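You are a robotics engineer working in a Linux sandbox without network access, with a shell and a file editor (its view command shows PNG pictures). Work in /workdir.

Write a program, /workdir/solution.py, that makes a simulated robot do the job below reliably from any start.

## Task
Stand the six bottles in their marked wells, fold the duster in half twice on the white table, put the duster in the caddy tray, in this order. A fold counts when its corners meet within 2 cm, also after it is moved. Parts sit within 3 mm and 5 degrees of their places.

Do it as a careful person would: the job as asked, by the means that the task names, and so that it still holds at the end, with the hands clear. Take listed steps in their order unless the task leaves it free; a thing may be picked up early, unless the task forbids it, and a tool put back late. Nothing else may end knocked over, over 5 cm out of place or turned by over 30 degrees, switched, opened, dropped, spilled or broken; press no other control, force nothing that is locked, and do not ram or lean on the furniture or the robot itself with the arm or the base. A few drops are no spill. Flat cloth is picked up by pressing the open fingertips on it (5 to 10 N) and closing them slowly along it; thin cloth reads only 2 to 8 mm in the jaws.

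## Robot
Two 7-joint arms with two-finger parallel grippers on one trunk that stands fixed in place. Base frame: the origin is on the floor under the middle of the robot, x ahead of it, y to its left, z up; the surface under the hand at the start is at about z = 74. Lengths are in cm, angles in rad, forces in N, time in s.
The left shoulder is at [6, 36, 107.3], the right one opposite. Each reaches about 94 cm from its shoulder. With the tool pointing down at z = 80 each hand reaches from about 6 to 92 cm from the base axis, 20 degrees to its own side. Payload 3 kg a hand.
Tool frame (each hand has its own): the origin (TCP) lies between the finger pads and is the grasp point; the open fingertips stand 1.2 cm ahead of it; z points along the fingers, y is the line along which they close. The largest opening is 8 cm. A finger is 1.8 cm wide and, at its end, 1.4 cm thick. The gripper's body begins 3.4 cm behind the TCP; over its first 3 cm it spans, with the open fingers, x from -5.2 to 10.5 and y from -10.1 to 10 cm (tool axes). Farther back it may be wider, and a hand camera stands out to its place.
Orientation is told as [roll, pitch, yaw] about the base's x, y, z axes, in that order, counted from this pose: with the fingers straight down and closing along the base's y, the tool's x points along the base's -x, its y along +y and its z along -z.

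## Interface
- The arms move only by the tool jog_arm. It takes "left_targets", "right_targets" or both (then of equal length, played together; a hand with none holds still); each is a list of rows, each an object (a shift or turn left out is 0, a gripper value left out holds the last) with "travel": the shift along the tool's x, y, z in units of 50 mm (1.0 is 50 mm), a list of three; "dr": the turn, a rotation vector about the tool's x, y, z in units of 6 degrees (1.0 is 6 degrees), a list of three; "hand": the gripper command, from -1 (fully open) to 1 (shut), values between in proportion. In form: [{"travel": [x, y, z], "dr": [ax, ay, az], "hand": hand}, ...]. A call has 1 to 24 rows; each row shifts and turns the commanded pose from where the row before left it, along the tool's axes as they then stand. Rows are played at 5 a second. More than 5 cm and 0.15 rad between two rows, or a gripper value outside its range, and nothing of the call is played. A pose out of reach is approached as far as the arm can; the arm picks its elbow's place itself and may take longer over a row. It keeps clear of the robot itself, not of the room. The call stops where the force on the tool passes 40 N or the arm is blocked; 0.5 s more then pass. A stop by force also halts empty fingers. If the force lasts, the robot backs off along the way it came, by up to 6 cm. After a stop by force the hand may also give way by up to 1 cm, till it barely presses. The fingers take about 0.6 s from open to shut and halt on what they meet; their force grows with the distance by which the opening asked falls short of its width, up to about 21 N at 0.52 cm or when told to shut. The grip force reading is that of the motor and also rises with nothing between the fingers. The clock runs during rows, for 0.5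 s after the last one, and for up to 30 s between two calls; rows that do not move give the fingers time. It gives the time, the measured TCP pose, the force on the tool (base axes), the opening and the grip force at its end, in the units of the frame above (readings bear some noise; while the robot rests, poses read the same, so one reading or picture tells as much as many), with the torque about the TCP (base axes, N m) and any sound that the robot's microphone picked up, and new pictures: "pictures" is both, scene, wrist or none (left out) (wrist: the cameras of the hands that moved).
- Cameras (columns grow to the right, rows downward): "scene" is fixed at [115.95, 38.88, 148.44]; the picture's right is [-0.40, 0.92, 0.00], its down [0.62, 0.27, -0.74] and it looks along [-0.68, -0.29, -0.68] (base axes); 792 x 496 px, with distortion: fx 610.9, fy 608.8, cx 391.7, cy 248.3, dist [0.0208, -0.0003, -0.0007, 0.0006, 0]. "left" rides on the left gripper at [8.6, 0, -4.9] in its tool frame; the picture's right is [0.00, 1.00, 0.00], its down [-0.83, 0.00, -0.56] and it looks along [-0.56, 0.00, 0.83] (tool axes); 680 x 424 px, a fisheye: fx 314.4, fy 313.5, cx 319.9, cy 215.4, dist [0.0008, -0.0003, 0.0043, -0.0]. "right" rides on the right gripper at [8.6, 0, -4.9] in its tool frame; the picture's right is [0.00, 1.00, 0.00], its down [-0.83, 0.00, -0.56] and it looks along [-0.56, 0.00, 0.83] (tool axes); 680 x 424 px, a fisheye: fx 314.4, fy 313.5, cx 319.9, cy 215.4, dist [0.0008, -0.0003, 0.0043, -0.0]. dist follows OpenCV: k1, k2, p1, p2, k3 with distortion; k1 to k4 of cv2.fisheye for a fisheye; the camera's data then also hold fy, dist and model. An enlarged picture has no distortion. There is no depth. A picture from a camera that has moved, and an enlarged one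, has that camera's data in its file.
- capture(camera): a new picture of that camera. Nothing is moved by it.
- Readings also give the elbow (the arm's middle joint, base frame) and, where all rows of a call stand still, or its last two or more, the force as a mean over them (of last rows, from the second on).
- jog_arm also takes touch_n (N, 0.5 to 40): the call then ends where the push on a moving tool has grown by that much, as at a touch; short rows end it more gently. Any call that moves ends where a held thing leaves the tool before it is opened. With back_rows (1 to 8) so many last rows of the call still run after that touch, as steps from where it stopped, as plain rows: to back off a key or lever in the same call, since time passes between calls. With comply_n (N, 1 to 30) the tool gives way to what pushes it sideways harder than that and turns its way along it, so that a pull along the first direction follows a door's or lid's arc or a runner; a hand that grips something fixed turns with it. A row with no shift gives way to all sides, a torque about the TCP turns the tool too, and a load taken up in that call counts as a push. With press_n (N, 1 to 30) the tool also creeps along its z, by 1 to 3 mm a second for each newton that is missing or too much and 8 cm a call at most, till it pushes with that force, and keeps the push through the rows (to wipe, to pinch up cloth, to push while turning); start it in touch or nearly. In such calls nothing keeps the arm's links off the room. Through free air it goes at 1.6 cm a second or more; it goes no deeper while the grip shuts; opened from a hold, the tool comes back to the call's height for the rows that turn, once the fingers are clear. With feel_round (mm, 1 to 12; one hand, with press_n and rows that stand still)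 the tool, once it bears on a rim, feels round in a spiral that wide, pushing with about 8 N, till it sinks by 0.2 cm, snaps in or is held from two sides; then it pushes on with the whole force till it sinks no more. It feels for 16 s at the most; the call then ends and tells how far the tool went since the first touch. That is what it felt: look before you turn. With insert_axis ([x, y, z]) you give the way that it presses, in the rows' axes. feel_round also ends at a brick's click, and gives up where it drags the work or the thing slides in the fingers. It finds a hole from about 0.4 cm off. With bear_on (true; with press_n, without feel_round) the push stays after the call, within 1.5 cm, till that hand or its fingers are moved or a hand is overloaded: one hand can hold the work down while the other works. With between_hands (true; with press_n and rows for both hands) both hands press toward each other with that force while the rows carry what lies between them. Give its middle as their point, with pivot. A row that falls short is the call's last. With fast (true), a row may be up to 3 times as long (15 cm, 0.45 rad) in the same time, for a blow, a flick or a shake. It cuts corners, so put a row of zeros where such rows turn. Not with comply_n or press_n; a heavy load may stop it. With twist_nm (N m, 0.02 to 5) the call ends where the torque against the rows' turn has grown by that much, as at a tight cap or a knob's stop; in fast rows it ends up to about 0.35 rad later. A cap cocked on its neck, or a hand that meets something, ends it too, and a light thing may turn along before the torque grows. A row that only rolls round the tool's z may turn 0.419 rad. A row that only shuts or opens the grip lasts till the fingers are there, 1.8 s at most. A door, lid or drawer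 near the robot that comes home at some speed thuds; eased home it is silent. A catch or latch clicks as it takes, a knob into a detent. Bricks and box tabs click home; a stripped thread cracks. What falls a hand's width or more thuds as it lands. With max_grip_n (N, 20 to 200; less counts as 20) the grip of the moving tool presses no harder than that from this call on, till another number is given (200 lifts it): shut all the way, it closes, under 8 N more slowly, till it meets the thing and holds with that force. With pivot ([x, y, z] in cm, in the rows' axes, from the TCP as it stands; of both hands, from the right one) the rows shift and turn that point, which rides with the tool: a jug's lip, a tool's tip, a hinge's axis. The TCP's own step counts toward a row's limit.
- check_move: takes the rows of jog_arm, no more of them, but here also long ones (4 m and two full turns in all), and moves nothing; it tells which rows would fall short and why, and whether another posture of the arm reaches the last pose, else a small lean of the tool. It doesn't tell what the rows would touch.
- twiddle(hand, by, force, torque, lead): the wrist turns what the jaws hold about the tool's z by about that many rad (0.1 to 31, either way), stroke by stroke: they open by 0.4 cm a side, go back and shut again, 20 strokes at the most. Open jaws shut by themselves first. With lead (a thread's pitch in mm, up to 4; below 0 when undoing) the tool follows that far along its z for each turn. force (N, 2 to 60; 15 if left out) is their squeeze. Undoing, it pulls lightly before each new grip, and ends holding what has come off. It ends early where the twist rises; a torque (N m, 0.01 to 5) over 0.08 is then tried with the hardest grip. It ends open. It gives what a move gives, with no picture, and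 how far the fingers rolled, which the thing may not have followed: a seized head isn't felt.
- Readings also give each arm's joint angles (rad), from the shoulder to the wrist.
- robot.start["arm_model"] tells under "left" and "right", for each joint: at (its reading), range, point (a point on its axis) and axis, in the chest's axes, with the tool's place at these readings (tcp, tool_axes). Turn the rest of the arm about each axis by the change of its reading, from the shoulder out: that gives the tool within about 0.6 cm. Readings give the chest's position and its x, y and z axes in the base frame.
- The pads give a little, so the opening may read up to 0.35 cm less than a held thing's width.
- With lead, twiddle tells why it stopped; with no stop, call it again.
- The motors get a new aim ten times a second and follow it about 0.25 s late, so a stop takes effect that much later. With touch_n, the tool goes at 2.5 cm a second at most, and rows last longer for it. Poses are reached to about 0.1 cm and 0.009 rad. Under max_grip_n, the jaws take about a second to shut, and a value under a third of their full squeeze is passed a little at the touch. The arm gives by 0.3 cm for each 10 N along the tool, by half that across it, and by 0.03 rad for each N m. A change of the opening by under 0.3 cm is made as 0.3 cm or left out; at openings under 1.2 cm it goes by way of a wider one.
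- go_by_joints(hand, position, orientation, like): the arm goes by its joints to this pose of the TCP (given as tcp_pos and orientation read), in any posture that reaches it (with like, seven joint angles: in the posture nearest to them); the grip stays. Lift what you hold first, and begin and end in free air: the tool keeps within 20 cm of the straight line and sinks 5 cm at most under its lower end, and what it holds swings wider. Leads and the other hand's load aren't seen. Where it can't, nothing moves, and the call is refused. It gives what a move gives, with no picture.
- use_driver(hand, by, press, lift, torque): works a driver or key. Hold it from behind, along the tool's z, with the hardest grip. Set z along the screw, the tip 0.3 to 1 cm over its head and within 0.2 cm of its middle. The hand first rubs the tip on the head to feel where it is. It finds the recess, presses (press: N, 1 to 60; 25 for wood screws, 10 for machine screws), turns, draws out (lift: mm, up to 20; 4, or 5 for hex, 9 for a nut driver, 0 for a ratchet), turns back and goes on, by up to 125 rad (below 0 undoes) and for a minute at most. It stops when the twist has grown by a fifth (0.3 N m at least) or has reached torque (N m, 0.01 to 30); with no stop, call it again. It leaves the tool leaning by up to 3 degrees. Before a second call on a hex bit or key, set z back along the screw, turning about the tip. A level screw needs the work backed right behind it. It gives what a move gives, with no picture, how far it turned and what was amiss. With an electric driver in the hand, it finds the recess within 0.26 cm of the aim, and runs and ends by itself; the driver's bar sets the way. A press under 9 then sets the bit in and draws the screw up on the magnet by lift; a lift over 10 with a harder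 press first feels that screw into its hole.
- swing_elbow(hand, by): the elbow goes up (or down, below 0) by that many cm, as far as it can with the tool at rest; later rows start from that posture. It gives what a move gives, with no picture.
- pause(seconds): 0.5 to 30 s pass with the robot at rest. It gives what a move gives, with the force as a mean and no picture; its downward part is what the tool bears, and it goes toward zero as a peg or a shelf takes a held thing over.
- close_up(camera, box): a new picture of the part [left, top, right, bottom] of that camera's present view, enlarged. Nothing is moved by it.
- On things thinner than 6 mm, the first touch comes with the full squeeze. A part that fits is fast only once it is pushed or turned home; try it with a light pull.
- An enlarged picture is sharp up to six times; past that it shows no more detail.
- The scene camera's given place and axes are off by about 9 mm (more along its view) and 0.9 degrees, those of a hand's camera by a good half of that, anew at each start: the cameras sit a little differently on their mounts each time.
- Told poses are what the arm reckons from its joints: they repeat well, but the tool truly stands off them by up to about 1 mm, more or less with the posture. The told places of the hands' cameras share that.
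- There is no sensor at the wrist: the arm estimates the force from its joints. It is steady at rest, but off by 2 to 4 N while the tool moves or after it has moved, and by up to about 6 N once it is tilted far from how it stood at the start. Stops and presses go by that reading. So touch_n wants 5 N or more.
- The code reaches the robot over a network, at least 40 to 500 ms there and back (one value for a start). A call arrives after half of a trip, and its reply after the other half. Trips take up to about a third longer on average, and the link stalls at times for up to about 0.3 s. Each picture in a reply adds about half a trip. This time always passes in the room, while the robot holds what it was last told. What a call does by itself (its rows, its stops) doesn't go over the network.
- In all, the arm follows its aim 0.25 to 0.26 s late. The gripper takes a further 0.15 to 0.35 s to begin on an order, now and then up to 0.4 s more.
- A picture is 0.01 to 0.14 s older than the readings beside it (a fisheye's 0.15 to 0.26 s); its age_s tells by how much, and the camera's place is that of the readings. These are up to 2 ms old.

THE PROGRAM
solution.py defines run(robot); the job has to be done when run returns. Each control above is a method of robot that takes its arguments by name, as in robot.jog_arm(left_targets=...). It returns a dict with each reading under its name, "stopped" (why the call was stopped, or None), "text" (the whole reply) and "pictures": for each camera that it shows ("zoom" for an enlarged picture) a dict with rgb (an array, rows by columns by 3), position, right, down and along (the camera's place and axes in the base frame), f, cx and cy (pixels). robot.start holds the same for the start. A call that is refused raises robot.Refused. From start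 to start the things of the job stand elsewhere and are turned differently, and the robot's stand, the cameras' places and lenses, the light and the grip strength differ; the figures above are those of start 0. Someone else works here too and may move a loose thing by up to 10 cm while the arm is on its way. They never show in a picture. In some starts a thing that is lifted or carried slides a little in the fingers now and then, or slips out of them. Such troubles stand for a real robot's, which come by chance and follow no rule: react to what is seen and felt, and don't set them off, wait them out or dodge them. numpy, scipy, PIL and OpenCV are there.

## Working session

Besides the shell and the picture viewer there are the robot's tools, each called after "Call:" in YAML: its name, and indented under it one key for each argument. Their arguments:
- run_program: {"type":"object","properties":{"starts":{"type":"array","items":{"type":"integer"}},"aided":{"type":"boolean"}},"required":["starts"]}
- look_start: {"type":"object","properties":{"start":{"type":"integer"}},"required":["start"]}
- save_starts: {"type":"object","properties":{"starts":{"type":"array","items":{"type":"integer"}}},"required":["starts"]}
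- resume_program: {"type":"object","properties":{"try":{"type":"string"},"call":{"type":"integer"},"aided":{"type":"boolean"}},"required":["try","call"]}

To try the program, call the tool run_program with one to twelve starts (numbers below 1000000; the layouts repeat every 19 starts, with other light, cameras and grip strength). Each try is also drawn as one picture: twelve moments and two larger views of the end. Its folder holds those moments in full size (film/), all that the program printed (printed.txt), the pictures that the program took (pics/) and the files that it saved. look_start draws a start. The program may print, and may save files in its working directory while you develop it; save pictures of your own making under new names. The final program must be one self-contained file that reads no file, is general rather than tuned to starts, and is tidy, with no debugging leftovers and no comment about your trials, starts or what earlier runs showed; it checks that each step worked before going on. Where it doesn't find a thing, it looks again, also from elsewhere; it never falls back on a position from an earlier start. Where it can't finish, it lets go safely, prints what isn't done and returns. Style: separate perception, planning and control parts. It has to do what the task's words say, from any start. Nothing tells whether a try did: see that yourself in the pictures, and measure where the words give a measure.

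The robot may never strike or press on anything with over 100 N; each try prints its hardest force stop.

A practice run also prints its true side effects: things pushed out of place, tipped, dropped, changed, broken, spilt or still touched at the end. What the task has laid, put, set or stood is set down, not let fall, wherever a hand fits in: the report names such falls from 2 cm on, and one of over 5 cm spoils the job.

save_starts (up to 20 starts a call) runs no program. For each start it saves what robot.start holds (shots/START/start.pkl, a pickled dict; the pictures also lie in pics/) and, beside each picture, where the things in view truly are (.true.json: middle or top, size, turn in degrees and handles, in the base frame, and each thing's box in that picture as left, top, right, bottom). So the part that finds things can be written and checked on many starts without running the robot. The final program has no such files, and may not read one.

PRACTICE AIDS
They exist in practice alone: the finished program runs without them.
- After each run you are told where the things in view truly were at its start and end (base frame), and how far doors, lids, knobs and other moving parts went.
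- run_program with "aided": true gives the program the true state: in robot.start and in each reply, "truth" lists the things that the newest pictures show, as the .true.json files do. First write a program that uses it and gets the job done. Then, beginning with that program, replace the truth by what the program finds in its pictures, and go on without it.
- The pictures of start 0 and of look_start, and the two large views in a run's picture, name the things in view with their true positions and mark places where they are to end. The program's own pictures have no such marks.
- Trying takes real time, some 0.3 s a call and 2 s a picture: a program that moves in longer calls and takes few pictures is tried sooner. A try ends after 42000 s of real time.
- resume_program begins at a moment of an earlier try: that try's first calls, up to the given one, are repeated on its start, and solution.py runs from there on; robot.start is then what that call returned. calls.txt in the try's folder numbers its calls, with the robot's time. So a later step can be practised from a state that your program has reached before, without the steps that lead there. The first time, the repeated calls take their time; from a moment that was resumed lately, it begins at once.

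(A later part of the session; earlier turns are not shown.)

```bash
cd /workdir; sed -n 1,400p src/d_ctl.py
```

```text
# ======================================================================================
# Control
# ======================================================================================

class Setback(Exception):
    """A step did not work; the caller may look again and repeat it."""


class OutOfReach(Setback):
    """A hand did not get to its pose."""


def yaw_of(axes):
    """The hand's yaw, within the range through which the left wrist can turn."""
    upright = righting(-axes[:, 2]) @ axes
    return (heading(-upright[:, 0]) + 4.1) % (2 * math.pi) - 4.1


class Arms:
    """Moves the hands through poses and keeps the newest readings."""

    REST = {"left": Pose(np.array([50.0, 34.0, 106.0]), FINGERS_DOWN),
            "right": Pose(np.array([48.0, -38.0, 112.0]), FINGERS_DOWN)}

    def __init__(self, robot):
        self.robot, self.state = robot, robot.start

    def pose(self, hand="left"):
        axes = Rotation.from_euler("xyz", self.state[hand + "_orientation"]).as_matrix()
        return Pose(np.array(self.state[hand + "_tcp_pos"], float), axes @ FINGERS_DOWN)

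    def gap(self, hand="left"):
        return self.state[hand + "_finger_gap"]

    def miss(self, pose, hand):
        now = self.pose(hand)
        return max(length(now.place - pose.place), 10 * length(turn_between(now.axes, pose.axes)))

    def play(self, rows, **options):
        """Play rows for each hand; returns why that was stopped, or None."""
        for first in range(0, max(map(len, rows.values())), 24):
            targets = {hand + "_targets": own[first:first + 24] for hand, own in rows.items()}
            try:
                self.state = self.robot.jog_arm(**targets, **options)
            except self.robot.Refused as refusal:
                raise Setback(f"a move was refused: {refusal}") from refusal
            if self.state["stopped"]:
                break
        return self.state["stopped"]

    def rows(self, paths, step, opening=None):
        """Rows that take the hands through their poses together, by step cm at most."""
        rows, now = {hand: [] for hand in paths}, {hand: self.pose(hand) for hand in paths}
        grip = {} if opening is None else {"hand": 1 - opening / 4}
        for goals in zip(*paths.values()):
            legs = {hand: (goal.place - now[hand].place, turn_between(now[hand].axes, goal.axes))
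                    for hand, goal in zip(paths, goals)}
            count = max(int(max(length(shift) / step, length(by) / 0.14)) + 1
                        for shift, by in legs.values())
            for hand, (shift, by) in legs.items():
                travel = shift @ now[hand].axes / count / 5
                rows[hand] += [{"travel": (travel @ turn(by * i / count)).tolist(),
                                "dr": (np.degrees(by) / count / 6).tolist(), **grip}
                               for i in range(count)]
            now = dict(zip(paths, goals))
        return rows

    def follow(self, paths, step=4.5, opening=None, within=0.5):
        """Take hands through poses and make sure that they arrive."""
        for _ in range(3):
            stopped = self.play(self.rows(paths, step, opening))
            if stopped and "left the tool" not in stopped:
                raise Setback("a move was stopped: " + stopped)
            if all(self.miss(path[-1], hand) < within for hand, path in paths.items()):
                return
            if stopped:
                raise Setback("the hand lost what it held")
            paths = {hand: path[-1:] for hand, path in paths.items()}
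        raise OutOfReach("a pose was out of reach")

    def move(self, *path, hand="left", **options):
        self.follow({hand: path}, **options)

    def feel(self, pose, step, force=6):
        """Move gently; tells whether something was touched."""
        return bool(self.play(self.rows({"left": [pose]}, step), touch_n=force))

    def grip(self, opening, hands=("left",)):
        self.play({hand: [{"hand": 1 - opening / 4}] for hand in hands})

    def rise(self, z, hand="left"):
        pose = self.pose(hand)
        if pose.place[2] < z - 0.3:
            self.move(Pose(at_height(pose.place, z), pose.axes), hand=hand, within=3)

    def route(self, pose, z):
        """Poses that lead to a pose, no lower than z on the way and round the way that the wrist turns."""
        now = self.pose()
        path = [Pose(at_height(end.place, z), end.axes) for end in (now, pose) if end.place[2] < z - 0.1]
        first, last = yaw_of(now.axes), yaw_of(pose.axes)
        if abs(last - first) > 2.0:
            height = max(z, now.place[2], pose.place[2])
            index = int(now.place[2] < z - 0.1)
            path[index:index] = [Pose(at_height(now.place + share * (pose.place - now.place), height),
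                                      hand_axes(first + share * (last - first))) for share in (1 / 3, 2 / 3)]
        return [*path, pose]

    def travel(self, pose, z, **options):
        self.move(*self.route(pose, z), **options)

    def can_follow(self, path):
        rows = [{"travel": ((goal.place - now.place) @ now.axes / 5).tolist(),
                 "dr": (np.degrees(turn_between(now.axes, goal.axes)) / 6).tolist()}
                for now, goal in zip([self.pose(), *path], path)]
        try:
            return "fall short" not in self.robot.check_move(left_targets=rows)["text"]
        except self.robot.Refused:
            return False

    def twisted(self, hand="left"):
        """Whether the upper arm has rolled into a posture from which it reaches less."""
        return abs(self.state[hand + "_joint angles"][2]) > 0.8

    def rest(self, hand="left"):
        """Put a hand high up on its own side, with its elbow above."""
        goal = self.REST[hand]
        self.rise(goal.place[2] - 3, hand)
        with contextlib.suppress(OutOfReach):
            self.move(goal, hand=hand, within=3)
        if self.twisted(hand) or self.miss(goal, hand) > 3:
            with contextlib.suppress(self.robot.Refused):
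                self.state = self.robot.go_by_joints(
                    hand=hand, position=goal.place.tolist(), orientation=[0.0, 0.0, 0.0],
                    like=list(self.robot.start[hand + "_joint angles"]))

    def picture(self):
        self.play({"left": [{}] * 3}, pictures="wrist")
        return self.state["pictures"]["left"]


class Workplace:
    """What is known of the table and the things on it, and the looks that keep it fresh."""

    def __init__(self, arms):
        self.arms, self.reach = arms, Reach(arms.state, "left")
        self.mount, self.table = np.zeros(6), NOMINAL_TABLE
        self.caddy = self.edge = None
        self.loose, self.seated = {}, set()

    @property
    def over_bottles(self):
        return self.table + CADDY_FLOOR + TALLEST + FINGERTIP + 2

    def unseated(self):
        return [kind for kind in KINDS if kind not in self.seated]

    def missing(self):
        return [kind for kind in self.unseated() if kind not in self.loose]

    def planner(self, kind):
        others = [*self.loose.values(), *map(self.caddy.seated, self.seated)]
        return Planner(self.reach, self.caddy, self.edge, [other for other in others if other.kind != kind])

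    def look(self, pose=None):
        """A view from where the hand is, or from about this pose."""
        if pose is not None:
            try:
                self.arms.travel(pose, self.over_bottles + 5, within=3)
            except OutOfReach:
                self.arms.rest()
                with contextlib.suppress(OutOfReach):
                    self.arms.travel(pose, self.over_bottles + 5, within=3)
        return View(self.arms.picture(), self.mount)

    def locate_caddy(self):
        rim, empty = self.table + CADDY_HEIGHT, self.unseated()
        if len(empty) < 3:
            return self.check_wells()
        for x, y in ((45, 32), (42, 15), (45, 45), (60, 25)):
            view = self.look(viewpoint([x, y, rim + 38], -QUARTER, 0.45))
            caddy = find_caddy(view, rim, empty)
            if caddy is not None:
                self.caddy = caddy._replace(rim=rim)
                return view
        raise Setback("the caddy was not found")

    def calibrate(self):
        for height in (21, 23, 20):
            pictures = [self.locate_caddy().picture]
            wells = self.caddy.point(0, WELL_ROW) + height * UP
            for eye, yaw, pitch in (((14, 0, 0), -math.pi, 0.6), ((0, 1, 0), -QUARTER, 0.1),
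                                    ((0, 18, -4), -QUARTER, 1.0), ((-12, 0, 0), 0.0, 0.6)):
                pictures.append(self.look(viewpoint(wells + eye, yaw, pitch)).picture)
            result = calibrate(pictures, self.caddy)
            if result is not None:
                self.mount, self.caddy = result
                self.table = self.caddy.rim - CADDY_HEIGHT
                return
        raise Setback("the views of the wells do not agree")

    def survey(self):
        """Look along the table's left side for its edge and for the bottles that are not seated."""
        side = self.caddy.point(0, WELL_ROW)[1] + 24 if self.edge is None else self.edge + 10
        xs, ys, views = np.arange(18, 102, 0.2), np.arange(side - 55, side - 5, 0.2), []
        for yaw, eyes in ((-QUARTER, ((38, 0), (57, 0), (75, 0))), (0.0, ((25, -22), (55, -22), (28, -38)))):
            views += [self.look(viewpoint([x, side + y, self.table + 28], yaw)) for x, y in eyes]
            edges = [find_table_edge(view, self.table, side - 20) for view in views[:3]]
            edges = [edge for edge in edges if edge is not None]
            self.edge = float(np.median(edges)) if edges else self.edge
            found = {kind: find_standing(views, kind, self.table, xs, ys) for kind in self.unseated()}
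            self.loose = {kind: bottle for kind, bottle in found.items() if bottle is not None}
            if not self.missing():
                break
        if self.edge is None:
            raise Setback("the table's edge was not found")
        if self.missing():
            self.check_wells()
        for kind in self.missing():
            self.search(views, kind, np.arange(18, 102, 0.3), np.arange(self.edge - 45, self.edge + 2, 0.3))

    def search(self, views, kind, xs, ys):
        bottle = find_astray(views, kind, xs, ys, self.table + np.arange(1, 6, 0.35))
        if bottle is not None:
            self.loose[kind] = settled(views, bottle, self.caddy)

    def examine(self, kind):
        """Look closely, from three sides, for a bottle near where it was last seen."""
        x, y, _ = middle_of(self.loose.pop(kind))
        height, behind = 22, np.clip(x - 15, 30, 68)
        poses = [viewpoint([np.clip(x, 44, 67) + ahead, y + 8, self.table + height], -QUARTER, 0.4)
                 for ahead in (-9, 9)]
        poses.append(viewpoint([behind, y, self.table + height], 0.0, max(math.atan2(x - behind, height), 0.2)))
        span = np.arange(-13, 13, 0.3)
        self.search([self.look(pose) for pose in poses], kind, x + span, y + span)
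        if kind not in self.loose:
            raise Setback(f"the {kind.name} bottle is no longer where it was")

    def check_wells(self):
        """See where the caddy now is and which bottles stand in its wells."""
        kinds, confirmed = [kind for kind in KINDS if kind not in self.loose], set()
        for ahead in (0, -8, 8):
            eye = self.caddy.point(ahead, WELL_ROW + 18) + 19 * UP
            view = self.look(viewpoint(eye, self.caddy.yaw - QUARTER, 0.8))
            if len(self.seated) > 3:
                self.caddy = find_filled_caddy(view, self.caddy, self.seated) or self.caddy
            for kind in kinds:
                wanted = self.caddy.seated(kind)
                bottle, seen = fit_bottle(view, wanted, [AHEAD, LEFT])
                if seen > 0.55 and length(bottle.top - wanted.top) < 0.7:
                    confirmed.add(kind)
            if confirmed >= self.seated:
                break
        self.seated = confirmed


class BottleWork:
    """Stands the bottles in their wells, one after the other, with the left hand."""

    CARRYING_STEP = 2.5

    def __init__(self, arms, place):
        self.arms, self.place = arms, place
        self.bottle = self.hand = None  # the held bottle as last seen, and the hand's pose then

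    def approach(self, pose):
        """The way to a point just short of a pose, along the fingers."""
        hover = shifted(pose, -7.2 * pose.axes[:, 2])
        return self.arms.route(hover, self.place.over_bottles + 10 * length(pose.axes[:2, 2]))

    def reach_in(self, pose):
        self.arms.move(shifted(pose, -5 * pose.axes[:, 2]))
        if self.arms.feel(pose, 0.5, force=8) and self.arms.miss(pose, "left") > 0.5:
            raise Setback("the hand met something on its way to a bottle")

    def withdraw(self):
        pose = self.arms.pose()
        self.arms.move(shifted(pose, -7.2 * pose.axes[:, 2]), step=3, within=2)

    def sight(self, kind, grasp):
        """Look at a standing bottle and its neighbours from just above; the corrected grasp, or None."""
        place = self.place
        self.arms.move(*self.approach(grasp.pose), opening=grasp.opening)
        view, before = place.look(), place.loose[kind]
        xs, ys = (np.arange(-12, 12, 0.15) + middle for middle in before.top[:2])
        bottle = find_standing([view], kind, foot_of(before)[2], xs[70:90], ys[70:90])
        if bottle is None:
            place.examine(kind)
            bottle = place.loose[kind]
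            if length(bottle.top - before.top) > 0.5:
                return None
            self.arms.move(*self.approach(grasp.pose))
        place.loose[kind] = bottle
        for other in set(place.loose) - {kind}:
            neighbour = find_standing([view], other, place.table, xs, ys)
            if neighbour is not None and other.hue is not None and not has_fallen(place.loose[other]):
                place.loose[other] = neighbour
        pose = shifted(grasp.pose, bottle.top - before.top)
        return pose if place.planner(kind).clearance(pose, grasp.opening) > 0.1 else None

    def holds(self, kind):
        """Whether the fingers are shut on the bottle's body or cap."""
        return 2 * cap_radius(kind) - 0.5 < self.arms.gap() < 2 * kind.radius + 0.1

    def take(self, kind, pose):
        """Grasp a bottle, note how it then sits in the fingers and bring it in from the edge."""
        arms, place = self.arms, self.place
        self.reach_in(pose)
        arms.grip(0)
        if not self.holds(kind):
            raise Setback(f"the fingers missed the {kind.name} bottle")
        self.bottle, self.hand = place.loose.pop(kind), arms.pose()
        if has_fallen(self.bottle):
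            self.bottle = gripped(self.bottle, self.hand)
        else:
            bottle, seen = fit_bottle(place.look(), self.bottle, [AHEAD, LEFT],
                                      [0.05 * AHEAD, 0.05 * LEFT], (10, 5, 2, 2))
            self.bottle = bottle if seen > 0.5 else self.bottle
        inward, raised = place.planner(kind).way_inward(self.bottle, self.hand), shifted(self.hand, OFF_TABLE * UP)
        arms.move(raised, raised, shifted(raised, inward), step=self.CARRYING_STEP, within=1.5)

    def holding(self, goal, yaw, above=0.0):
        return shifted(placing(self.bottle, self.hand, goal, yaw), above * UP)

    def carry(self, goal, yaw):
        """Carry the bottle to above a goal, high enough to clear the others if it slides."""
        pose = self.holding(goal, yaw, self.place.over_bottles - surface_points(goal)[:, 2].min())
        self.arms.travel(pose, pose.place[2], step=self.CARRYING_STEP)

    def inspect(self):
        """See how the bottle now sits in the fingers; returns the view."""
        view, hand, kind = self.place.look(), self.arms.pose(), self.bottle.kind
        bottle = find_held(view, carried(self.bottle, self.hand, hand), hand)
        if bottle is None or not self.holds(kind):
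            raise Setback(f"the {kind.name} bottle is not properly in the fingers")
        self.bottle, self.hand = bottle, hand
        return view

    def let_go(self):
        self.arms.grip(opening_for(self.bottle.kind))
        self.bottle = None
        self.withdraw()

    def set_aside(self):
        """Stand or lay the held bottle on a free spot, where it is easily taken anew."""
        arms, place, kind = self.arms, self.place, self.bottle.kind
        planner = place.planner(kind)
        _, goal, yaw = planner.setting_aside(self.bottle, self.hand)
        inward, raised = planner.way_inward(goal, self.holding(goal, yaw)), self.holding(goal, yaw, OFF_TABLE + 1)
        self.carry(goal._replace(top=goal.top + inward), yaw)
        arms.move(shifted(raised, inward), raised, step=self.CARRYING_STEP)
        if not has_fallen(self.bottle):
            with contextlib.suppress(Setback):
                self.inspect()
        if not arms.feel(self.holding(goal, yaw, 0.6), 0.5):
            arms.feel(self.holding(goal, yaw, -1.5), 0.15)
        self.let_go()
        place.loose[kind] = goal
        arms.rest()

    def lower_into_well(self, rim, search):
        """Lower the bottle till it stands in the well, trying a little aside if it meets the rim."""
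        arms, depth = self.arms, CADDY_HEIGHT - CADDY_FLOOR
        for aside in (0 * UP, AHEAD, -AHEAD, LEFT, -LEFT):
            aim = shifted(rim, search * aside)
            arms.move(shifted(aim, 1.0 * UP), step=2)
            touched = any(arms.feel(shifted(aim, height * UP), 0.2) for height in (0.6, 0.3, -depth - 0.7))
            sunk = aim.place[2] - arms.pose().place[2]
            if touched and sunk > depth - 0.8:
                return self.holds(self.bottle.kind)
            if abs(sunk) > 0.4:
                break
        return False

    def insert(self):
        """Carry the held bottle to its well and stand it there."""
        place, kind = self.place, self.bottle.kind
        for attempt in range(4):
            caddy = place.caddy
            self.carry(standing(kind, caddy.well(kind) + 5.5 * direction(caddy.yaw)), caddy.yaw)
            well = fit_well(self.inspect(), kind, caddy.well(kind))
            if well is None:
                place.locate_caddy()
                continue
            place.caddy = caddy = Caddy(*(caddy.point(0, 0) + well - caddy.well(kind))[:2], caddy.yaw, caddy.rim)
            if place.planner(kind).clearance(self.holding(caddy.seated(kind), caddy.yaw), opening_for(kind)) < 0.05:
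                raise Setback(f"the {kind.name} bottle has shifted too much in the fingers")
            self.carry(standing(kind, well), caddy.yaw)
            if self.lower_into_well(self.holding(standing(kind, well), caddy.yaw), 0.12 + 0.05 * attempt):
                place.seated.add(kind)
                return self.let_go()
        raise Setback(f"the {kind.name} bottle does not go into its well")

    def move_standing(self):
        """Seat the standing bottle that is best taken next, or bring it nearer; False if there is none."""
        options = []
        for kind, bottle in self.place.loose.items():
            if not has_fallen(bottle):
                grasp, seats_it = self.place.planner(kind).standing_grasp(bottle)
                options.append((grasp.cost + 1.5 * kind.height + 0.01 * bottle.top[0], kind, grasp, seats_it))
        cost, kind, grasp, seats_it = min(options, key=lambda option: option[0], default=[math.inf] * 4)
```

```bash
cd /workdir; sed -n 400,700p src/d_ctl.py; cat src/z_debug.py; cat src/t9.py; cat src/ed.py; cat src/build.sh
```

```text
        cost, kind, grasp, seats_it = min(options, key=lambda option: option[0], default=[math.inf] * 4)
        if cost == math.inf:
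            return False
        pose = self.sight(kind, grasp)
        if pose is not None:
            self.take(kind, pose)
            self.insert() if seats_it else self.set_aside()
        return True

    def rescue_grasp(self, kind):
        """A grasp by which a fallen bottle can be taken and set aside, or None."""
        bottle, planner = self.place.loose[kind], self.place.planner(kind)
        for grasp in planner.fallen_grasps(bottle)[:12] if has_fallen(bottle) else []:
            if (planner.setting_aside(gripped(bottle, grasp.pose), grasp.pose)[0] < 7
                    and self.arms.can_follow([*self.approach(grasp.pose), grasp.pose])):
                return grasp
        return None

    def pick_up(self, kind):
        """Stand a fallen bottle up, or lay it where that can be done; False if it can't be taken."""
        if self.rescue_grasp(kind) is None:
            return False
        self.place.examine(kind)
        grasp = self.rescue_grasp(kind)
        if grasp is not None:
            self.arms.move(*self.approach(grasp.pose), opening=grasp.opening)
            self.take(kind, grasp.pose)
            self.set_aside()
        return True

    def nudge(self, kind):
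        """Push a fallen bottle a little toward where it can be taken; False if that can't be done."""
        arms, place = self.arms, self.place
        place.examine(kind)
        if not has_fallen(place.loose[kind]) or self.rescue_grasp(kind) is not None:
            return True
        for begin, end in itertools.islice(place.planner(kind).nudges(place.loose[kind]), 20):
            if arms.can_follow([*self.approach(begin), begin, end]):
                arms.move(*self.approach(begin), opening=0)
                self.reach_in(begin)
                arms.feel(end, 0.4, force=10)
                self.withdraw()
                place.locate_caddy()
                return True
        return False

    def recover(self):
        """Set down what is still held and take the hand away."""
        if self.bottle is not None and self.holds(self.bottle.kind):
            self.set_aside()
        self.bottle = None
        self.arms.grip(max(self.arms.gap(), 4))
        self.arms.rest()

    def attempt(self):
        arms, place = self.arms, self.place
        place.survey()
        for _ in range(5 * len(KINDS)):
            if arms.twisted():
                arms.rest()
            fallen = [kind for kind, bottle in place.loose.items() if has_fallen(bottle)]
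            if not (any(map(self.pick_up, fallen)) or self.move_standing() or any(map(self.nudge, fallen))):
                break
        place.check_wells()
        for kind in place.unseated():
            raise Setback(f"the {kind.name} bottle " + ("can't be grasped" if kind in place.loose else "was not found"))


class DusterWork:
    """Folds the duster twice and lays it in the tray, going by how it is seen to lie."""

    def __init__(self, arms, place):
        self.arms, self.place = arms, place
        self.folds, self.spot = 0, None

    def find(self, height, z=0.2):
        """Look down on the duster where it should lie, and elsewhere if it isn't there."""
        place = self.place
        spots = list(self.spot + np.array([(0, 0), (-12, 8), (12, 8), (0, -12), (-25, 0), (0, 0), (0, 0)]))
        for _ in range(len(spots)):
            x, y = spots.pop(0)
            eye = [max(x - 0.35 * height, 28), y, place.table + height]
            cloth = find_duster(place.look(viewpoint(eye, 0.0, 0.45)), place.table + z)
            if cloth is not None:
                self.spot = cloth.middle()[:2]
                if cloth.whole and length(self.spot - [x, y]) < 8:
                    return cloth
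                spots.insert(0, self.spot)
        raise Setback("the duster was not found")

    def holds(self, hand):
        return 0.08 < self.arms.gap(hand) < 2

    def check_hold(self, hands=("left",)):
        if not all(map(self.holds, hands)):
            raise Setback("the duster is not in the fingers")

    def both(self, *path, **options):
        self.arms.follow({hand: [poses[hand] for poses in path] for hand in SIDES}, **options)

    def pinch(self):
        """Press the open fingertips on the cloth and close them slowly along it."""
        arms = self.arms
        for _ in range(4):
            arms.play({hand: [{}] * 4 for hand in SIDES}, press_n=PINCH_FORCE)
            if min(arms.state[hand + "_force"][2] for hand in SIDES) > PINCH_FORCE - 3:
                break
        for _ in range(4):
            count = max(2, round(1.5 * max(map(arms.gap, SIDES))))
            gaps = {hand: np.r_[np.linspace(arms.gap(hand), 0, count + 1)[1:], 0, 0] for hand in SIDES}
            rows = {hand: [{"hand": 1 - gap / 4} for gap in gaps[hand]] for hand in SIDES}
            if not arms.play(rows, press_n=PINCH_FORCE):
                break
        self.check_hold(SIDES)

    def fold_first(self, cloth):
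        """Pinch the middle line with both hands, lift it and lay the duster down doubled."""
        arms, table = self.arms, self.place.table
        far_left, near_left, near_right, far_right = cloth.corners()
        middle = cloth.middle()
        yaw = heading(far_left + near_left - near_right - far_right) - QUARTER
        for hand, pose in pinch_poses(middle, yaw, table + 33).items():
            arms.move(pose, hand=hand, opening=PINCH_OPENING)
        self.both(pinch_poses(middle, yaw, table + 10))
        again = find_duster(self.place.look(), table + 0.2)
        if again is None or length(again.corners()[:2] - [far_left, near_left]).max() > 1.5:
            raise Setback("the duster is no longer where it was")
        self.both(pinch_poses(middle, yaw, table + 2))
        self.pinch()
        path = first_fold_path(self.place.edge, table)
        self.both(pinch_poses(middle, yaw, table + 17), path[0], step=2)
        self.check_hold(SIDES)
        self.both(*path[1:], step=1.5)
        self.check_hold(SIDES)
        arms.grip(PINCH_OPENING, SIDES)
        self.both({hand: shifted(pose, 14 * UP) for hand, pose in path[-1].items()}, step=2.5)
        arms.rest("right")

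    def clamp(self, cloth):
        """Close the fingers, one above and one below, on what overhangs the table's edge."""
        arms, table, edge = self.arms, self.place.table, self.place.edge
        end = cloth.end("left")
        if end is None or not 0.3 < end[1] - edge < 5:
            raise Setback("the duster does not overhang the table's edge as it should")
        x, y = end[0], max(end[1] - 2.2, edge + CLAMP_ROOM)
        arms.rest()
        arms.travel(fingertips_at(x, edge + 8, table + 14, 0.8), table + 14, opening=7)
        arms.move(fingertips_at(x, edge + 6, table + 0.1, QUARTER))
        arms.move(fingertips_at(x, y, table + 0.1, QUARTER), step=1.5)
        arms.play({"left": [{"hand": 1 - gap / 4} for gap in (5, 4, 3.2, 2.5, 1.9, 1.3, 0)]})
        self.check_hold()
        return x, y

    def let_go(self, away):
        """Open the fingers while drawing them off the cloth's end."""
        pose = self.arms.pose()
        travel = (pose.axes.T @ (1.5 * away + 0.5 * UP) / 4 / 5).tolist()
        self.arms.play({"left": [{"travel": travel, "hand": 1 - gap / 4} for gap in (1.5, 3, 4.5, 6)]})
        self.arms.move(shifted(pose, 3 * away + 6 * UP), shifted(pose, 3 * away + 13 * UP), step=3, within=2)

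    def lower_end(self, expected):
        """The middle of the strip's end that lies on the table while the other end is held."""
        self.check_hold()
        cloth = find_duster(self.place.look(), self.place.table + 0.2)
        end = None if cloth is None else cloth.end("right")
        return expected if end is None or length(end - expected) > 3 else end

    def fold_second(self, cloth):
        """Clamp the strip's left end, draw it out and lay it over onto the right end."""
        arms, table, edge = self.arms, self.place.table, self.place.edge
        lower = cloth.end("right")
        if lower is None:
            raise Setback("the strip's right end was not seen")
        x, y = self.clamp(cloth)
        in_fingers = DUSTER_SIDE - (y - lower[1])
        wanted, drawn = edge + OVERHANG + 0.45 - DUSTER_SIDE / 2, edge + 7.0
        arms.move(fingertips_at(x, y + 1.3, table + 3, 1.25), fingertips_at(x, edge + 4, table + 9, 0.4),
                  fingertips_at(x, drawn, table + 13), step=2)
        lower = self.lower_end(np.array([lower[0], drawn + in_fingers - 22.5]))
        for _ in range(2):
            short = wanted - lower[1]
            if short < 0.25:
                break
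            drawn += short
            arms.move(fingertips_at(x, drawn, table + 13), step=1)
            lower = self.lower_end(lower + [0, short])
        over, y = lower[0], lower[1] + in_fingers + 0.9
        arms.move(fingertips_at(x, edge + 1, table + 13.3), fingertips_at(over, edge - 3.5, table + 10),
                  fingertips_at(over, y + 1.5, table + 5.5), fingertips_at(over, y, table + 2.5), step=1.7)
        self.check_hold()
        self.let_go(-LEFT)

    def put_in_tray(self, cloth):
        """Clamp the second crease, which overhangs, and trail the duster into the tray."""
        arms, place = self.arms, self.place
        table, edge = place.table, place.edge
        x, _ = self.clamp(cloth)
        path = tray_path(place.caddy, table)
        arms.move(fingertips_at(x, edge + 0.5, table + 4, 1.25), fingertips_at(x, edge, table + 11, 0.4),
                  fingertips_at(x, edge - 2, table + 17), step=2.5)
        self.check_hold()
        arms.move(path[0], step=2.5)
        self.check_hold()
        arms.move(*path[1:], step=1.7, within=1)
        self.check_hold()
        self.let_go(-direction(place.caddy.yaw))

    def recover(self):
        """Lay down what is still held and take the hands away."""
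        arms, place = self.arms, self.place
        poses = {hand: arms.pose(hand) for hand in SIDES if self.holds(hand)}
        lifted = {hand: pose for hand, pose in poses.items() if pose.place[2] > place.table + 5}
        if lifted:
            middle = np.mean([pose.place for pose in lifted.values()], 0)
            for x, height in ((74, 22), (66, 5)):
                shift = [x, place.edge - 22, place.table + height] - middle
                with contextlib.suppress(OutOfReach):
                    arms.follow({hand: [shifted(pose, shift)] for hand, pose in lifted.items()}, step=2, within=2)
        arms.grip(5, SIDES)
        arms.rest("right")
        arms.rest("left")

    def attempt(self):
        place = self.place
        if self.spot is None:
            self.spot = np.array([70, place.edge - 28])
        cloth = self.find(36)
        if cloth.is_rectangle(1, 1, 2.5):
            self.folds = 0
            self.fold_first(cloth)
            self.spot = np.array([64, place.edge - 11])
            cloth = self.find(32)
        if cloth.is_rectangle(0.5, 1, 2.5):
            self.folds = 1
            self.fold_second(cloth)
            self.spot = np.array([64, place.edge - 4])
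            cloth = self.find(26)
        if not cloth.is_rectangle(0.5, 0.5, 2.8):
            raise Setback("the duster lies neither flat nor neatly folded")
        self.folds = 2
        if not self.in_tray(cloth):
            place.check_wells()
            self.put_in_tray(cloth)
            self.spot = place.caddy.point(0, TRAY_MIDDLE)[:2]
            cloth = self.find(26, CADDY_FLOOR + 0.4)
        if not (self.in_tray(cloth) and cloth.is_rectangle(0.5, 0.5, 2.8)):
            raise Setback("the duster does not lie folded in the tray")

    def in_tray(self, cloth):
        return self.place.caddy.in_tray(cloth.corners(), 0.7).all()


def persist(work):
    """Attempt a piece of work till it succeeds, making things safe after each setback."""
    reasons = []
    while True:
        try:
            return work.attempt()
        except Setback as setback:
            print("Setback:", setback)
            reasons.append(str(setback))
            work.recover()
            if len(reasons) >= 12 or reasons.count(str(setback)) >= 4:
                raise


def run(robot):
    arms = Arms(robot)
    place = Workplace(arms)
    duster = DusterWork(arms, place)
    try:
        arms.rest("right")
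        place.calibrate()
        persist(BottleWork(arms, place))
        persist(duster)
        arms.rest("left")
        print("Done: the bottles stand in their wells and the folded duster lies in the tray.")
    except Setback as setback:
        undone = [f"standing the {kind.name} bottle in its well" for kind in place.unseated()]
        undone += ["the first fold", "the second fold"][duster.folds:] + ["putting the duster in the tray"]
        print(f"Giving up, as {setback}. Not done: {', '.join(undone)}.")


# ---- development hooks
np.set_printoptions(precision=2, suppress=True, linewidth=160)
NAMES=dict(zip(KINDS,['wood oil bottle','door cleaner bottle','navy paint bottle','grey paint bottle','cherry stain bottle','wood glue bottle']))
import builtins
def print(*a):
    if str(a[0]).startswith(('Done','Giving','Setback')): builtins.print(*a)
    with open('log.txt','a') as f: builtins.print(*a,file=f)
G={'truth':{},'n':0,'arms':None}
def _truth(reply):
    t=reply.get('truth') or []
    if isinstance(t,dict): t=t['things']
    return {x['name']:x for x in t}
def _wrap(owner,name,after):
    f=getattr(owner,name) if not isinstance(owner,dict) else owner[name]
    def g(*a,**k):
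        r=f(*a,**k); after(r,*a,**k); return r
    if isinstance(owner,dict): owner[name]=g
    else: setattr(owner,name,g)
def _t(): return f"[{G['arms'].state['time_s']:.0f}]"
_wrap(Arms,'__init__',lambda r,s,robot:G.update(arms=s))
_wrap(Arms,'picture',lambda r,s:G['truth'].update(_truth(s.state)))
_wrap(Arms,'play',lambda r,s,rows,**k:r and 'as much as was asked' not in r and print(_t(),'  stop',r[:90],s.pose().place,s.state['left_force'],s.gap()))
def _err(b):
    t=G['truth'].get(NAMES[b.kind])
    return '' if t is None else f"err {(b.top+foot_of(b))/2-t['centre']} tilt {t.get('tilt')}"
_wrap(Workplace,'calibrate',lambda r,s:print(_t(),'mount',s.mount[:3],s.mount[3:]*100,np.array(s.caddy),G['truth'].get('care caddy',{}).get('centre')))
def _survey(r,s):
    print(_t(),'survey edge',s.edge,s.arms.state['left_joint angles'])
    for b in s.loose.values(): print('   ',b.kind.name,middle_of(b),b.axis,_err(b))
_wrap(Workplace,'survey',_survey)
_wrap(BottleWork,'sight',lambda r,s,k,g:print(_t(),'sight',k.name,r and (r.place,'yaw',round(yaw_of(r.axes),2),'z',r.axes[:,2]),_err(s.place.loose[k])))
_wrap(Workplace,'examine',lambda r,s,k:print(_t(),'examined',k.name,middle_of(s.loose[k]),s.loose[k].axis,_err(s.loose[k])))
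_wrap(BottleWork,'rescue_grasp',lambda r,s,k:print(_t(),'rescue',k.name,r and (round(r.cost,1),r.pose.place,round(yaw_of(r.pose.axes),2),r.pose.axes[:,2],round(r.opening,1))))
_wrap(BottleWork,'nudge',lambda r,s,k:print(_t(),'nudged',r,G.get('stroke')))
_wrap(Arms,'can_follow',lambda r,s,p:G.update(stroke=(p[-2].place,p[-1].place,round(yaw_of(p[-1].axes),2),p[-1].axes[:,2])))
_wrap(Arms,'can_follow',lambda r,s,p:r or print(_t(),'  cannot follow',p[-1].place,round(yaw_of(p[-1].axes),2),p[-1].axes[:,2]))
_wrap(BottleWork,'take',lambda r,s,k,g:print(_t(),'took',k.name,(s.bottle.top-s.hand.place)@s.hand.axes,(foot_of(s.bottle)-s.hand.place)@s.hand.axes,s.arms.gap(),_err(s.bottle)))
_wrap(Planner,'way_inward',lambda r,s,b,h:print(_t(),'inward',r[:2],'to',round(s.edge-middle_of(b)[1]-r[1],1)))
_wrap(Arms,'rest',lambda r,s,h='left':print(_t(),'rest',h,s.pose(h).place,s.state[h+'_joint angles']))
_wrap(Workplace,'check_wells',lambda r,s:print(_t(),'wells',len(s.seated),np.array(s.caddy)))
_wrap(BottleWork,'set_aside',lambda r,s:print(_t(),'set aside',middle_of(list(s.place.loose.values())[-1]),list(s.place.loose.values())[-1].axis))
_wrap(BottleWork,'lower_into_well',lambda r,s,rim,search:print(_t(),'lowered',r,s.arms.pose().place-rim.place))
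_si=Setback.__init__
def _sb(s,*a):
    Exception.__init__(s,*a); print(_t(),'SETBACK',a,[(G['arms'].pose(h).place,G['arms'].state[h+'_joint angles'],G['arms'].gap(h)) for h in SIDES])
Setback.__init__=_sb
def _held(r,view,e,hand):
    if r is not None: print(_t(),'held dtop',(r.top-e.top)@hand.axes,'dfoot',(foot_of(r)-foot_of(e))@hand.axes,_err(r),G['arms'].gap())
_wrap(globals(),'find_held',_held)
_wrap(Arms,'feel',lambda r,s,p,*a,**k:r and (s.pose().place-p.place)[2]>1.3 and print(_t(),'  HIT',s.pose().place-p.place))
def _true_cloth():
    d=G['truth'].get('duster')
    if not d: return ''
    c=np.array(d['own_corners']); k=lambda i,j: round(float(length(c[i]-c[j])),1)
    return f"\n      true {c.tolist()} top {d['top_z']} AB {k(0,1)} CD {k(2,3)} AD {k(0,3)} BC {k(1,2)} AC {k(0,2)} BD {k(1,3)}"
_wrap(DusterWork,'find',lambda r,s,*a:print(_t(),'cloth',r.corners()[:,:2].round(1).tolist(),r.sides(),r.end('left'),r.end('right'),'area',round(cv2.contourArea(r.points[:,:2].astype(np.float32))),_true_cloth()))
_wrap(DusterWork,'lower_end',lambda r,s,e:print(_t(),'lower end',r,e,s.arms.pose().place,s.arms.gap(),_true_cloth()))
def _fd(r,view,z,**k):
    if view.place[2]<90 and r is not None and G['arms'].gap()>3: print(_t(),'low look',r.corners()[:,:2].round(1).tolist())
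_wrap(globals(),'find_duster',_fd)
_wrap(DusterWork,'pinch',lambda r,s:print(_t(),'pinched',[(s.arms.pose(h).place,s.arms.gap(h)) for h in SIDES]))
_wrap(DusterWork,'clamp',lambda r,s,*a:print(_t(),'clamped',s.arms.pose().place,s.arms.gap(),s.arms.state['left_force']))
_run=run
def run(robot):
    import traceback
    try: _run(robot)
    except Exception:
        print(traceback.format_exc()); builtins.print(traceback.format_exc()[-300:])
import sys,glob,re; sys.path.insert(0,'/workdir'); import solution as S; from solution import *
from t0 import load
from builtins import print
def mount_of(run):
    m=re.search(r'mount \[(.*?)\] \[(.*?)\]',open(f'../runs/{run}/log.txt').read()); a,b=(np.array(g.split(),float) for g in m.groups()); return np.r_[a,b/100]
def hand_of(p):
    A=np.array([p[k] for k in ('right','down','along')]).T; A=Rotation.from_matrix(A).as_matrix()
    c,s=math.cos(CAMERA_PITCH),math.sin(CAMERA_PITCH)
    T=np.array([[0,1,0],[-c,0,-s],[-s,0,c]]).T; ax=A@T.T
    return Pose(np.array(p['position'])-ax@CAMERA_PLACE,ax)
rings=S.bottle_rings
def full(view,bottle):
    P,D,B=rings(view,bottle); kind,top,axis=bottle
    front=view.place-top; front=front-(front@axis)*axis; a=math.acos(kind.radius/length(front)); front=unit(front); side=np.cross(axis,front)
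    ang=np.linspace(-1.15,1.15,21)[:,None]; out=np.cos(ang)*front+np.sin(ang)*side
    P=[P,foot_of(bottle)+kind.radius*out]; D=[D,np.cross(axis,out)]; B=[B,-axis+0*out]
    d=np.linspace(LABEL_FOOT+0.3,kind.height-0.2,12)[:,None]
    for s in (1,-1):
        o=math.cos(a)*front+s*math.sin(a)*side+0*d
        P.append(top-d*axis+kind.radius*o); D.append(axis+0*d); B.append(o)
    return np.vstack(P),np.vstack(D),np.vstack(B)
if __name__=='__main__':
  tiles=[]
  for run in sys.argv[1:]:
    m=mount_of(run)
    for f in sorted(glob.glob(f'../runs/{run}/pics/*left.png'))[9:]:
        p=load(f); h=hand_of(p)
        if h.axes[2,2]>-0.99 or not(h.place[2]<82 or 90<h.place[2]<93): continue
        v=View(p,m); best=None
        for k in KINDS:
            S.bottle_rings=rings
            e=Bottle(k,h.place+1.8*UP,UP); across,closing,along=h.axes.T
            if bottle_likeness(v,bottle_colours(v,k),k,e.top+grid(np.arange(-.4,.41,.1),np.arange(-.4,.41,.1),0).reshape(-1,3),UP).max()<0.3: continue
            b,s=fit_bottle(v,e,[across,closing],[0.2*closing,0.05*across],(10,6,4,2,2))
            if s>0.6 and (best is None or s>best[2]): best=(k,b,s,e)
        if best is None: continue
        k,b,s,e=best; out=f'{f[-12:-9]} {k.name[:5]:5} z{h.place[2]:.0f} '
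        for model,sh in ((rings,[across,closing]),(full,[across,closing]),(full,[across,closing,along])):
            S.bottle_rings=model; b,s=fit_bottle(v,e,sh,[0.2*closing,0.05*across],(10,6,4,2,2))
            out+=f' | {s:.2f} top{(b.top-e.top)[:2]} foot{foot_of(b)-foot_of(e)}'
        print(out)
def sub(f,a,b,n=1):
    s=open('/workdir/src/'+f).read(); assert s.count(a)>=1,(f,a); open('/workdir/src/'+f,'w').write(s.replace(a,b,n))
def between(f,a,b,new):
    s=open('/workdir/src/'+f).read(); i=s.index(a); j=s.index(b,i) if b else len(s); open('/workdir/src/'+f,'w').write(s[:i]+new+s[j:])
A,B,C,D,Z='a_head.py','b_see.py','c_plan.py','d_ctl.py','z_debug.py'
cd /workdir/src; cat a_head.py b_see.py c_plan.py d_ctl.py "$@" > ../solution.py; python -m py_compile ../solution.py
```

```bash
cd /workdir; cat runs/043_start9513/log.txt | cut -c1-260; ls runs/043_start9513/pics | grep png | tail -30; cat src/t0.py; cat dev/mos.py
```

```text
[2] rest right [ 47.91 -37.94 111.96] [0.098, -0.429, -0.129, 2.382, -0.056, 1.185, -0.002]
[24] mount [-0.08  0.07  0.41] [-0.1   0.53 -1.17] [39.47  3.42  0.   76.98] [39.5, 3.3, 75.5]
[36] survey edge 28.17060596093663 [0.237, 0.541, -0.173, 1.569, 0.099, 1.04, -1.532]
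    oil [58.75 18.84 78.28] [0. 0. 1.] err [ 0.05  0.14 -0.02] tilt 0
    cleaner [92.17 19.62 78.28] [0. 0. 1.] err [ 0.07  0.22 -0.02] tilt 0
    navy paint [33.73 21.68 77.78] [0. 0. 1.] err [ 0.03  0.08 -0.02] tilt 0
    grey paint [68.78 22.31 77.78] [0. 0. 1.] err [-0.02  0.21 -0.02] tilt 0
    stain [75.89 22.5  78.03] [0. 0. 1.] err [-0.01  0.2   0.03] tilt 0
    glue [40.79 22.46 78.28] [0. 0. 1.] err [-0.01  0.16 -0.02] tilt 0
[42] sight navy paint (array([33.68, 21.69, 79.13]), 'yaw', 0.0, 'z', array([ 0.,  0., -1.])) err [-0.02  0.09 -0.02] tilt 0
[48] inward [ 0. -2.] to 8.5
[50] took navy paint [ 0.02  0.1  -2.47] [-0.07  0.07  5.13] 2.83 err [-0.03  0.05 -0.02] tilt 0
[54] held dtop [ 0.01  0.01 -0.05] dfoot [-0.02  0.01 -0.05] err [-0.14  0.13  0.02] tilt 1 2.83
[63] lowered True [-0.05  0.03 -2.35]
[69] sight stain (array([75.88, 22.42, 79.28]), 'yaw', 0.0, 'z', array([ 0.,  0., -1.])) err [-0.02  0.12  0.03] tilt 0
[75] inward [ -8.5  -14.72] to 20.4
[78] took stain [ 0.03  0.11 -2.93] [-0.02  0.1   5.17] 2.33 err [ 0.01  0.1  -0.07] tilt 0
[83] held dtop [0.01 0.01 0.  ] dfoot [0.01 0.02 0.  ] err [-0.02  0.07 -0.01] tilt 0 2.33
[92] lowered True [ 0.08 -0.01 -2.37]
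[97] sight glue (array([40.75, 22.47, 79.78]), 'yaw', -0.52, 'z', array([ 0.,  0., -1.])) err [-0.05  0.17 -0.02] tilt 0
[103] inward [ 2.   -3.46] to 9.2
[105] took glue [-0.05  0.09 -2.86] [-0.14  0.06  5.74] 2.08 err [-0.01  0.05 -0.02] tilt 0
[109] held dtop [ 0.03 -0.01  0.  ] dfoot [-0.05 -0.01  0.  ] err [-0.08  0.08  0.01] tilt 0 2.08
[118] lowered True [ 0.02 -0.06 -2.38]
[123] sight oil (array([58.68, 18.78, 79.78]), 'yaw', 0.0, 'z', array([ 0.,  0., -1.])) err [-0.02  0.08 -0.02] tilt 0
[130] inward [ -1.91 -10.83] to 20.1
[133] took oil [ 0.01  0.1  -2.82] [-0.04  0.12  5.78] 2.26 err [-0.08  0.1  -0.02] tilt 0
[134]   stop stopped in row 4 (left hand): the held thing left the tool; the commanded pose is now the  [56.64  7.88 89.75] [1.2, -0.3, -0.3] 0.0
[134] SETBACK ('the hand lost what it held',) [(array([56.64,  7.88, 89.75]), [0.595, 0.333, -0.089, 2.11, 0.044, 0.703, 0.478], 0.0), (array([ 48.  , -37.97, 112.  ]), [0.096, -0.428, -0.127, 2.379, -0.058, 1.187, 0.002], 8.0)]
Setback: the hand lost what it held
[138] rest left [ 49.98  33.97 106.08] [0.349, -0.325, -0.29, 2.435, -0.105, 1.021, 0.127]
[166] wells 3 [39.49  3.43  0.   76.98]
[166] survey edge 28.17060596093677 [1.148, -0.515, -0.967, 2.868, -0.4, 0.567, -0.997]
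    cleaner [92.09 19.64 78.28] [0. 0. 1.] err [-0.01  0.24 -0.02] tilt 0
    grey paint [68.74 22.32 77.78] [0. 0. 1.] err [-0.06  0.22 -0.02] tilt 0
    oil [55.35  7.83 77.45] [-0.89  0.01  0.45] err [-0.05  0.13  0.05] tilt 63
[180] rest left [ 50.1   33.94 106.  ] [0.67, -0.368, -0.588, 2.426, -0.237, 1.038, 0.237]
[180] rescue oil (np.float64(1.6), array([55.35,  7.83, 77.45]), -0.02, array([-0.15,  0.  , -0.99]), 5.0)
[194] examined oil [55.33  7.81 77.43] [-0.9   0.    0.45] err [-0.07  0.11  0.03] tilt 63
[194] rescue oil (np.float64(1.6), array([53.99,  7.82, 78.1 ]), -0.0, array([ 0.15, -0.  , -0.99]), 5.0)
[205] inward [0. 0.] to 20.3
[207] took oil [ 2.3   0.   -1.63] [-4.74  0.    3.31] 3.44 err [-0.07  0.16  0.03] tilt 63
[207] inward [ 3.21 -3.83] to 10.3
[217]   HIT [0.06 0.07 1.61]
[224] rest left [ 50.03  34.07 106.15] [0.611, -0.361, -0.534, 2.428, -0.215, 1.037, 0.215]
[224] set aside [78.   21.67 78.28] [0. 0. 1.]
[228] sight oil (array([77.95, 21.85, 79.78]), 'yaw', 0.0, 'z', array([ 0.,  0., -1.])) err [-0.15  0.05 -0.02] tilt 0
[234] inward [ -8.   -13.86] to 20.1
[237] took oil [-0.04  0.1  -2.66] [-0.1   0.07  5.94] 3.44 err [-0.07  0.11 -0.02] tilt 0
[241] held dtop [ 0.01  0.01 -0.05] dfoot [ 0.04  0.01 -0.05] err [-0.    0.12 -0.01] tilt 1 3.44
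[250] lowered True [-0.04 -0.03 -2.37]
[256] sight grey paint (array([68.73, 22.2 , 79.48]), 'yaw', 0.0, 'z', array([-0.15, -0.  , -0.99])) err [-0.07  0.1  -0.02] tilt 0
[262] inward [ -5.13 -14.1 ] to 20.1
[266] took grey paint [ 0.4   0.13 -2.13] [-0.75  0.14  5.38] 2.49 err [-0.08  0.11 -0.02] tilt 0
[270] held dtop [ 0.02 -0.07  0.  ] dfoot [-0.01 -0.08 -0.  ] err [-0.03  0.06 -0.04] tilt 0 2.49
[279] lowered True [ 0.02  0.05 -2.4 ]
[286] sight cleaner (array([92.08, 19.47, 80.13]), 'yaw', -0.19, 'z', array([ 0.55, -0.11, -0.83])) err [-0.02  0.07 -0.02] tilt 0
[293] inward [ -4.1  -11.28] to 19.9
[296] took cleaner [-1.37  0.06 -1.92] [3.46 0.1  5.2 ] 3.03 err [ 0.02  0.03 -0.02] tilt 0
[296] inward [ -2.43 -13.79] to 20.3
[303] held dtop [ 0.   -0.02  0.02] dfoot [-0.02 -0.02  0.03] err [ 0.06  0.09 -0.01] tilt 1 3.01
[308]   HIT [0.06 0.01 1.5 ]
[313] rest left [ 49.99  33.9  105.95] [0.548, -0.351, -0.473, 2.436, -0.183, 1.023, 0.197]
[313] set aside [68.   21.67 78.28] [0. 0. 1.]
[316] sight cleaner (array([67.85, 21.77, 79.78]), 'yaw', 0.0, 'z', array([ 0.,  0., -1.])) err [-0.05  0.07 -0.02] tilt 0
[323] inward [ -8.   -13.86] to 20.2
[326] took cleaner [-0.06  0.07 -2.81] [-0.12  0.09  5.79] 2.33 err [ 0.02  0.04 -0.02] tilt 0
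[330] held dtop [-0.19  0.03  2.37] dfoot [-0.47  0.18  2.36] err [-0.16  0.09  0.17] tilt 1 2.33
[339] lowered True [-0.05  0.03 -2.25]
[346] wells 6 [39.47  3.42  0.   76.98]
[350] cloth [[87.6, 11.6], [58.7, 10.6], [55.6, -14.1], [84.7, -17.5]] [28.92 24.89 29.3  29.24] None None area 839 
      true [[88.0, 11.6, 74.1], [60.4, 7.9, 74.2], [55.3, -14.4, 74.1], [84.9, -17.9, 74.2]] top 75.7 AB 27.8 CD 29.8 AD 29.7 BC 22.9 AC 41.8 BD 35.6
[350] SETBACK ('the duster lies neither flat nor neatly folded',) [(array([ 65.19,   0.1 , 103.78]), [0.937, 0.651, -0.593, 1.293, 0.41, 1.443, 0.332], 4.62), (array([ 47.99, -37.97, 111.99]), [0.094, -0.426, -0.126, 2.379, -0.058, 1.187, 0.0], 8.0)]
Setback: the duster lies neither flat nor neatly folded
[352] rest right [ 47.99 -37.97 111.99] [0.094, -0.428, -0.124, 2.379, -0.058, 1.187, 0.0]
[355] rest left [ 49.89  34.04 105.92] [0.887, -0.447, -0.787, 2.428, -0.354, 1.065, 0.326]
[359] cloth [[87.7, 11.5], [58.6, 10.6], [55.6, -14.2], [84.8, -17.5]] [29.11 24.98 29.39 29.14] None None area 840 
      true [[88.0, 11.6, 74.1], [60.4, 7.9, 74.2], [55.3, -14.4, 74.1], [84.9, -17.9, 74.2]] top 75.7 AB 27.8 CD 29.8 AD 29.7 BC 22.9 AC 41.8 BD 35.6
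[359] SETBACK ('the duster lies neither flat nor neatly folded',) [(array([ 66.88,  -2.32, 103.87]), [0.887, 0.761, -0.569, 1.103, 0.438, 1.51, 0.368], 5.03), (array([ 47.96, -37.95, 112.04]), [0.094, -0.428, -0.124, 2.379, -0.056, 1.189, 0.002], 4.99)]
Setback: the duster lies neither flat nor neatly folded
[360] rest right [ 48.01 -38.04 111.92] [0.093, -0.424, -0.126, 2.379, -0.058, 1.185, 0.0]
[365] rest left [ 50.02  34.02 105.98] [0.045, -0.309, -0.002, 2.435, 0.002, 1.014, 0.045]
[369] cloth [[87.6, 11.6], [58.7, 10.7], [55.6, -14.2], [84.8, -17.5]] [28.91 25.09 29.39 29.23] None None area 841 
      true [[88.0, 11.6, 74.1], [60.4, 7.9, 74.2], [55.3, -14.4, 74.1], [84.9, -17.9, 74.2]] top 75.7 AB 27.8 CD 29.8 AD 29.7 BC 22.9 AC 41.8 BD 35.6
[369] SETBACK ('the duster lies neither flat nor neatly folded',) [(array([ 66.75,  -2.48, 103.82]), [0.398, 0.698, 0.23, 1.124, -0.07, 1.454, 0.595], 5.03), (array([ 48.03, -38.01, 111.92]), [0.094, -0.424, -0.126, 2.379, -0.058, 1.185, 0.0], 4.99)]
Setback: the duster lies neither flat nor neatly folded
[370] rest right [ 48.05 -37.99 112.04] [0.093, -0.422, -0.127, 2.374, -0.049, 1.192, 0.003]
[374] rest left [ 50.08  33.89 106.04] [0.033, -0.304, 0.014, 2.426, 0.003, 1.026, 0.049]
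[379] cloth [[87.6, 11.6], [58.6, 10.7], [55.6, -14.2], [84.7, -17.5]] [29.01 25.08 29.29 29.24] None None area 840 
      true [[88.0, 11.6, 74.1], [60.4, 7.9, 74.2], [55.3, -14.4, 74.1], [84.9, -17.9, 74.2]] top 75.7 AB 27.8 CD 29.8 AD 29.7 BC 22.9 AC 41.8 BD 35.6
[379] SETBACK ('the duster lies neither flat nor neatly folded',) [(array([ 66.72,  -2.29, 104.01]), [0.387, 0.688, 0.243, 1.14, -0.079, 1.445, 0.593], 5.03), (array([ 48.  , -38.  , 112.03]), [0.093, -0.424, -0.126, 2.375, -0.052, 1.19, 0.002], 4.99)]
Setback: the duster lies neither flat nor neatly folded
[381] rest right [ 48.01 -38.02 112.02] [0.093, -0.428, -0.124, 2.379, -0.059, 1.185, -0.002]
[383] rest left [ 49.89  33.99 106.09] [0.024, -0.311, 0.021, 2.431, 0.009, 1.026, 0.04]
Giving up, as the duster lies neither flat nor neatly folded. Not done: the first fold, the second fold, putting the duster in the tray.
077_left.png
088_left.png
093_left.png
102_left.png
104_left.png
106_left.png
109_left.png
111_left.png
113_left.png
116_left.png
122_left.png
125_left.png
127_left.png
146_left.png
150_left.png
154_left.png
164_left.png
168_left.png
172_left.png
182_left.png
186_left.png
191_left.png
200_left.png
204_left.png
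208_left.png
217_left.png
220_left.png
225_left.png
232_left.png
237_left.png
from p0 import *
import json,glob,sys,pickle
def load(path):
    d=json.load(open(path[:-4]+'.json')); d['rgb']=cv2.imread(path)[...,::-1].copy(); return d
if __name__=='__main__':
  for run,y0,sel in (('030_start7',-5,slice(1,9)),('030_start11',-10,slice(1,9)),('005_start0',0,slice(1,None))):
    pics=[load(f) for f in sorted(glob.glob(f'../runs/{run}/pics/*left.png'))[sel]]
    mount=np.zeros(6); W=np.array([[39.5+k.well_offset,y0+3.3+WELL_ROW,77] for k in KINDS])
    for it in range(3):
        obs=[]; rad=[[] for k in KINDS]
        for i,p in enumerate(pics):
            v=View(p,mount)
            for j,k in enumerate(KINDS):
                x,g=fit_well(v,k,W[j],(14,8,4,2,2) if it==0 else (4,2,2),0.1)
                if g>0.75: obs.append((i,j,v.project(at_height(x,W[j][2])))); rad[j].append(x[2])
        views=lambda m:[View({**p,'rgb':np.full((2,2,3),200)},m) for p in pics]
        def res(x):
            vs=views(x[:6]); out=[]
            for i,j,uv in obs: out+=list((vs[i].on_plane(uv,x[6])[:2]-x[7+2*j:9+2*j])/0.03)
            return np.r_[out,x[:3]/0.4,x[3:6]/0.007,(x[6]-77)/1]
        r=least_squares(res,np.r_[mount,77,W[:,:2].ravel()],loss='soft_l1'); mount=r.x[:6]; W=at_height(r.x[7:].reshape(6,2),r.x[6])
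        C=np.linalg.inv(r.jac.T@r.jac)
        print(run,len(obs),np.round(mount,4),'z',round(r.x[6],3),'rms',round(np.std(r.fun[:-7])*.03,3),np.round(np.sqrt(np.diag(C))[:9],3))
    print(np.round(W[:,0]-39.5,3),np.round(W[:,1]-y0-3.3,3),[round(np.median(a),3) for a in rad])
    np.save(f'../tmp/mount_{run}.npy',mount)
import sys,glob,cv2,numpy as np
# mos.py cols width files...
cols=int(sys.argv[1]); w=int(sys.argv[2]); fs=sys.argv[3:]; h=int(w*424/680)
ims=[]
for f in fs:
    im=cv2.imread(f); s=min(w/im.shape[1],h/im.shape[0]); im=cv2.resize(im,None,fx=s,fy=s,interpolation=cv2.INTER_AREA)
    o=np.zeros((h,w,3),np.uint8); o[:im.shape[0],:im.shape[1]]=im[:h,:w]; cv2.putText(o,f.split('/')[-1][:-4],(4,16),0,0.5,(0,0,255),1); ims.append(o)
ims+=[np.zeros_like(ims[0])]*(-len(ims)%cols)
cv2.imwrite('/workdir/tmp/a.png',np.vstack([np.hstack(ims[i:i+cols]) for i in range(0,len(ims),cols)]))
```

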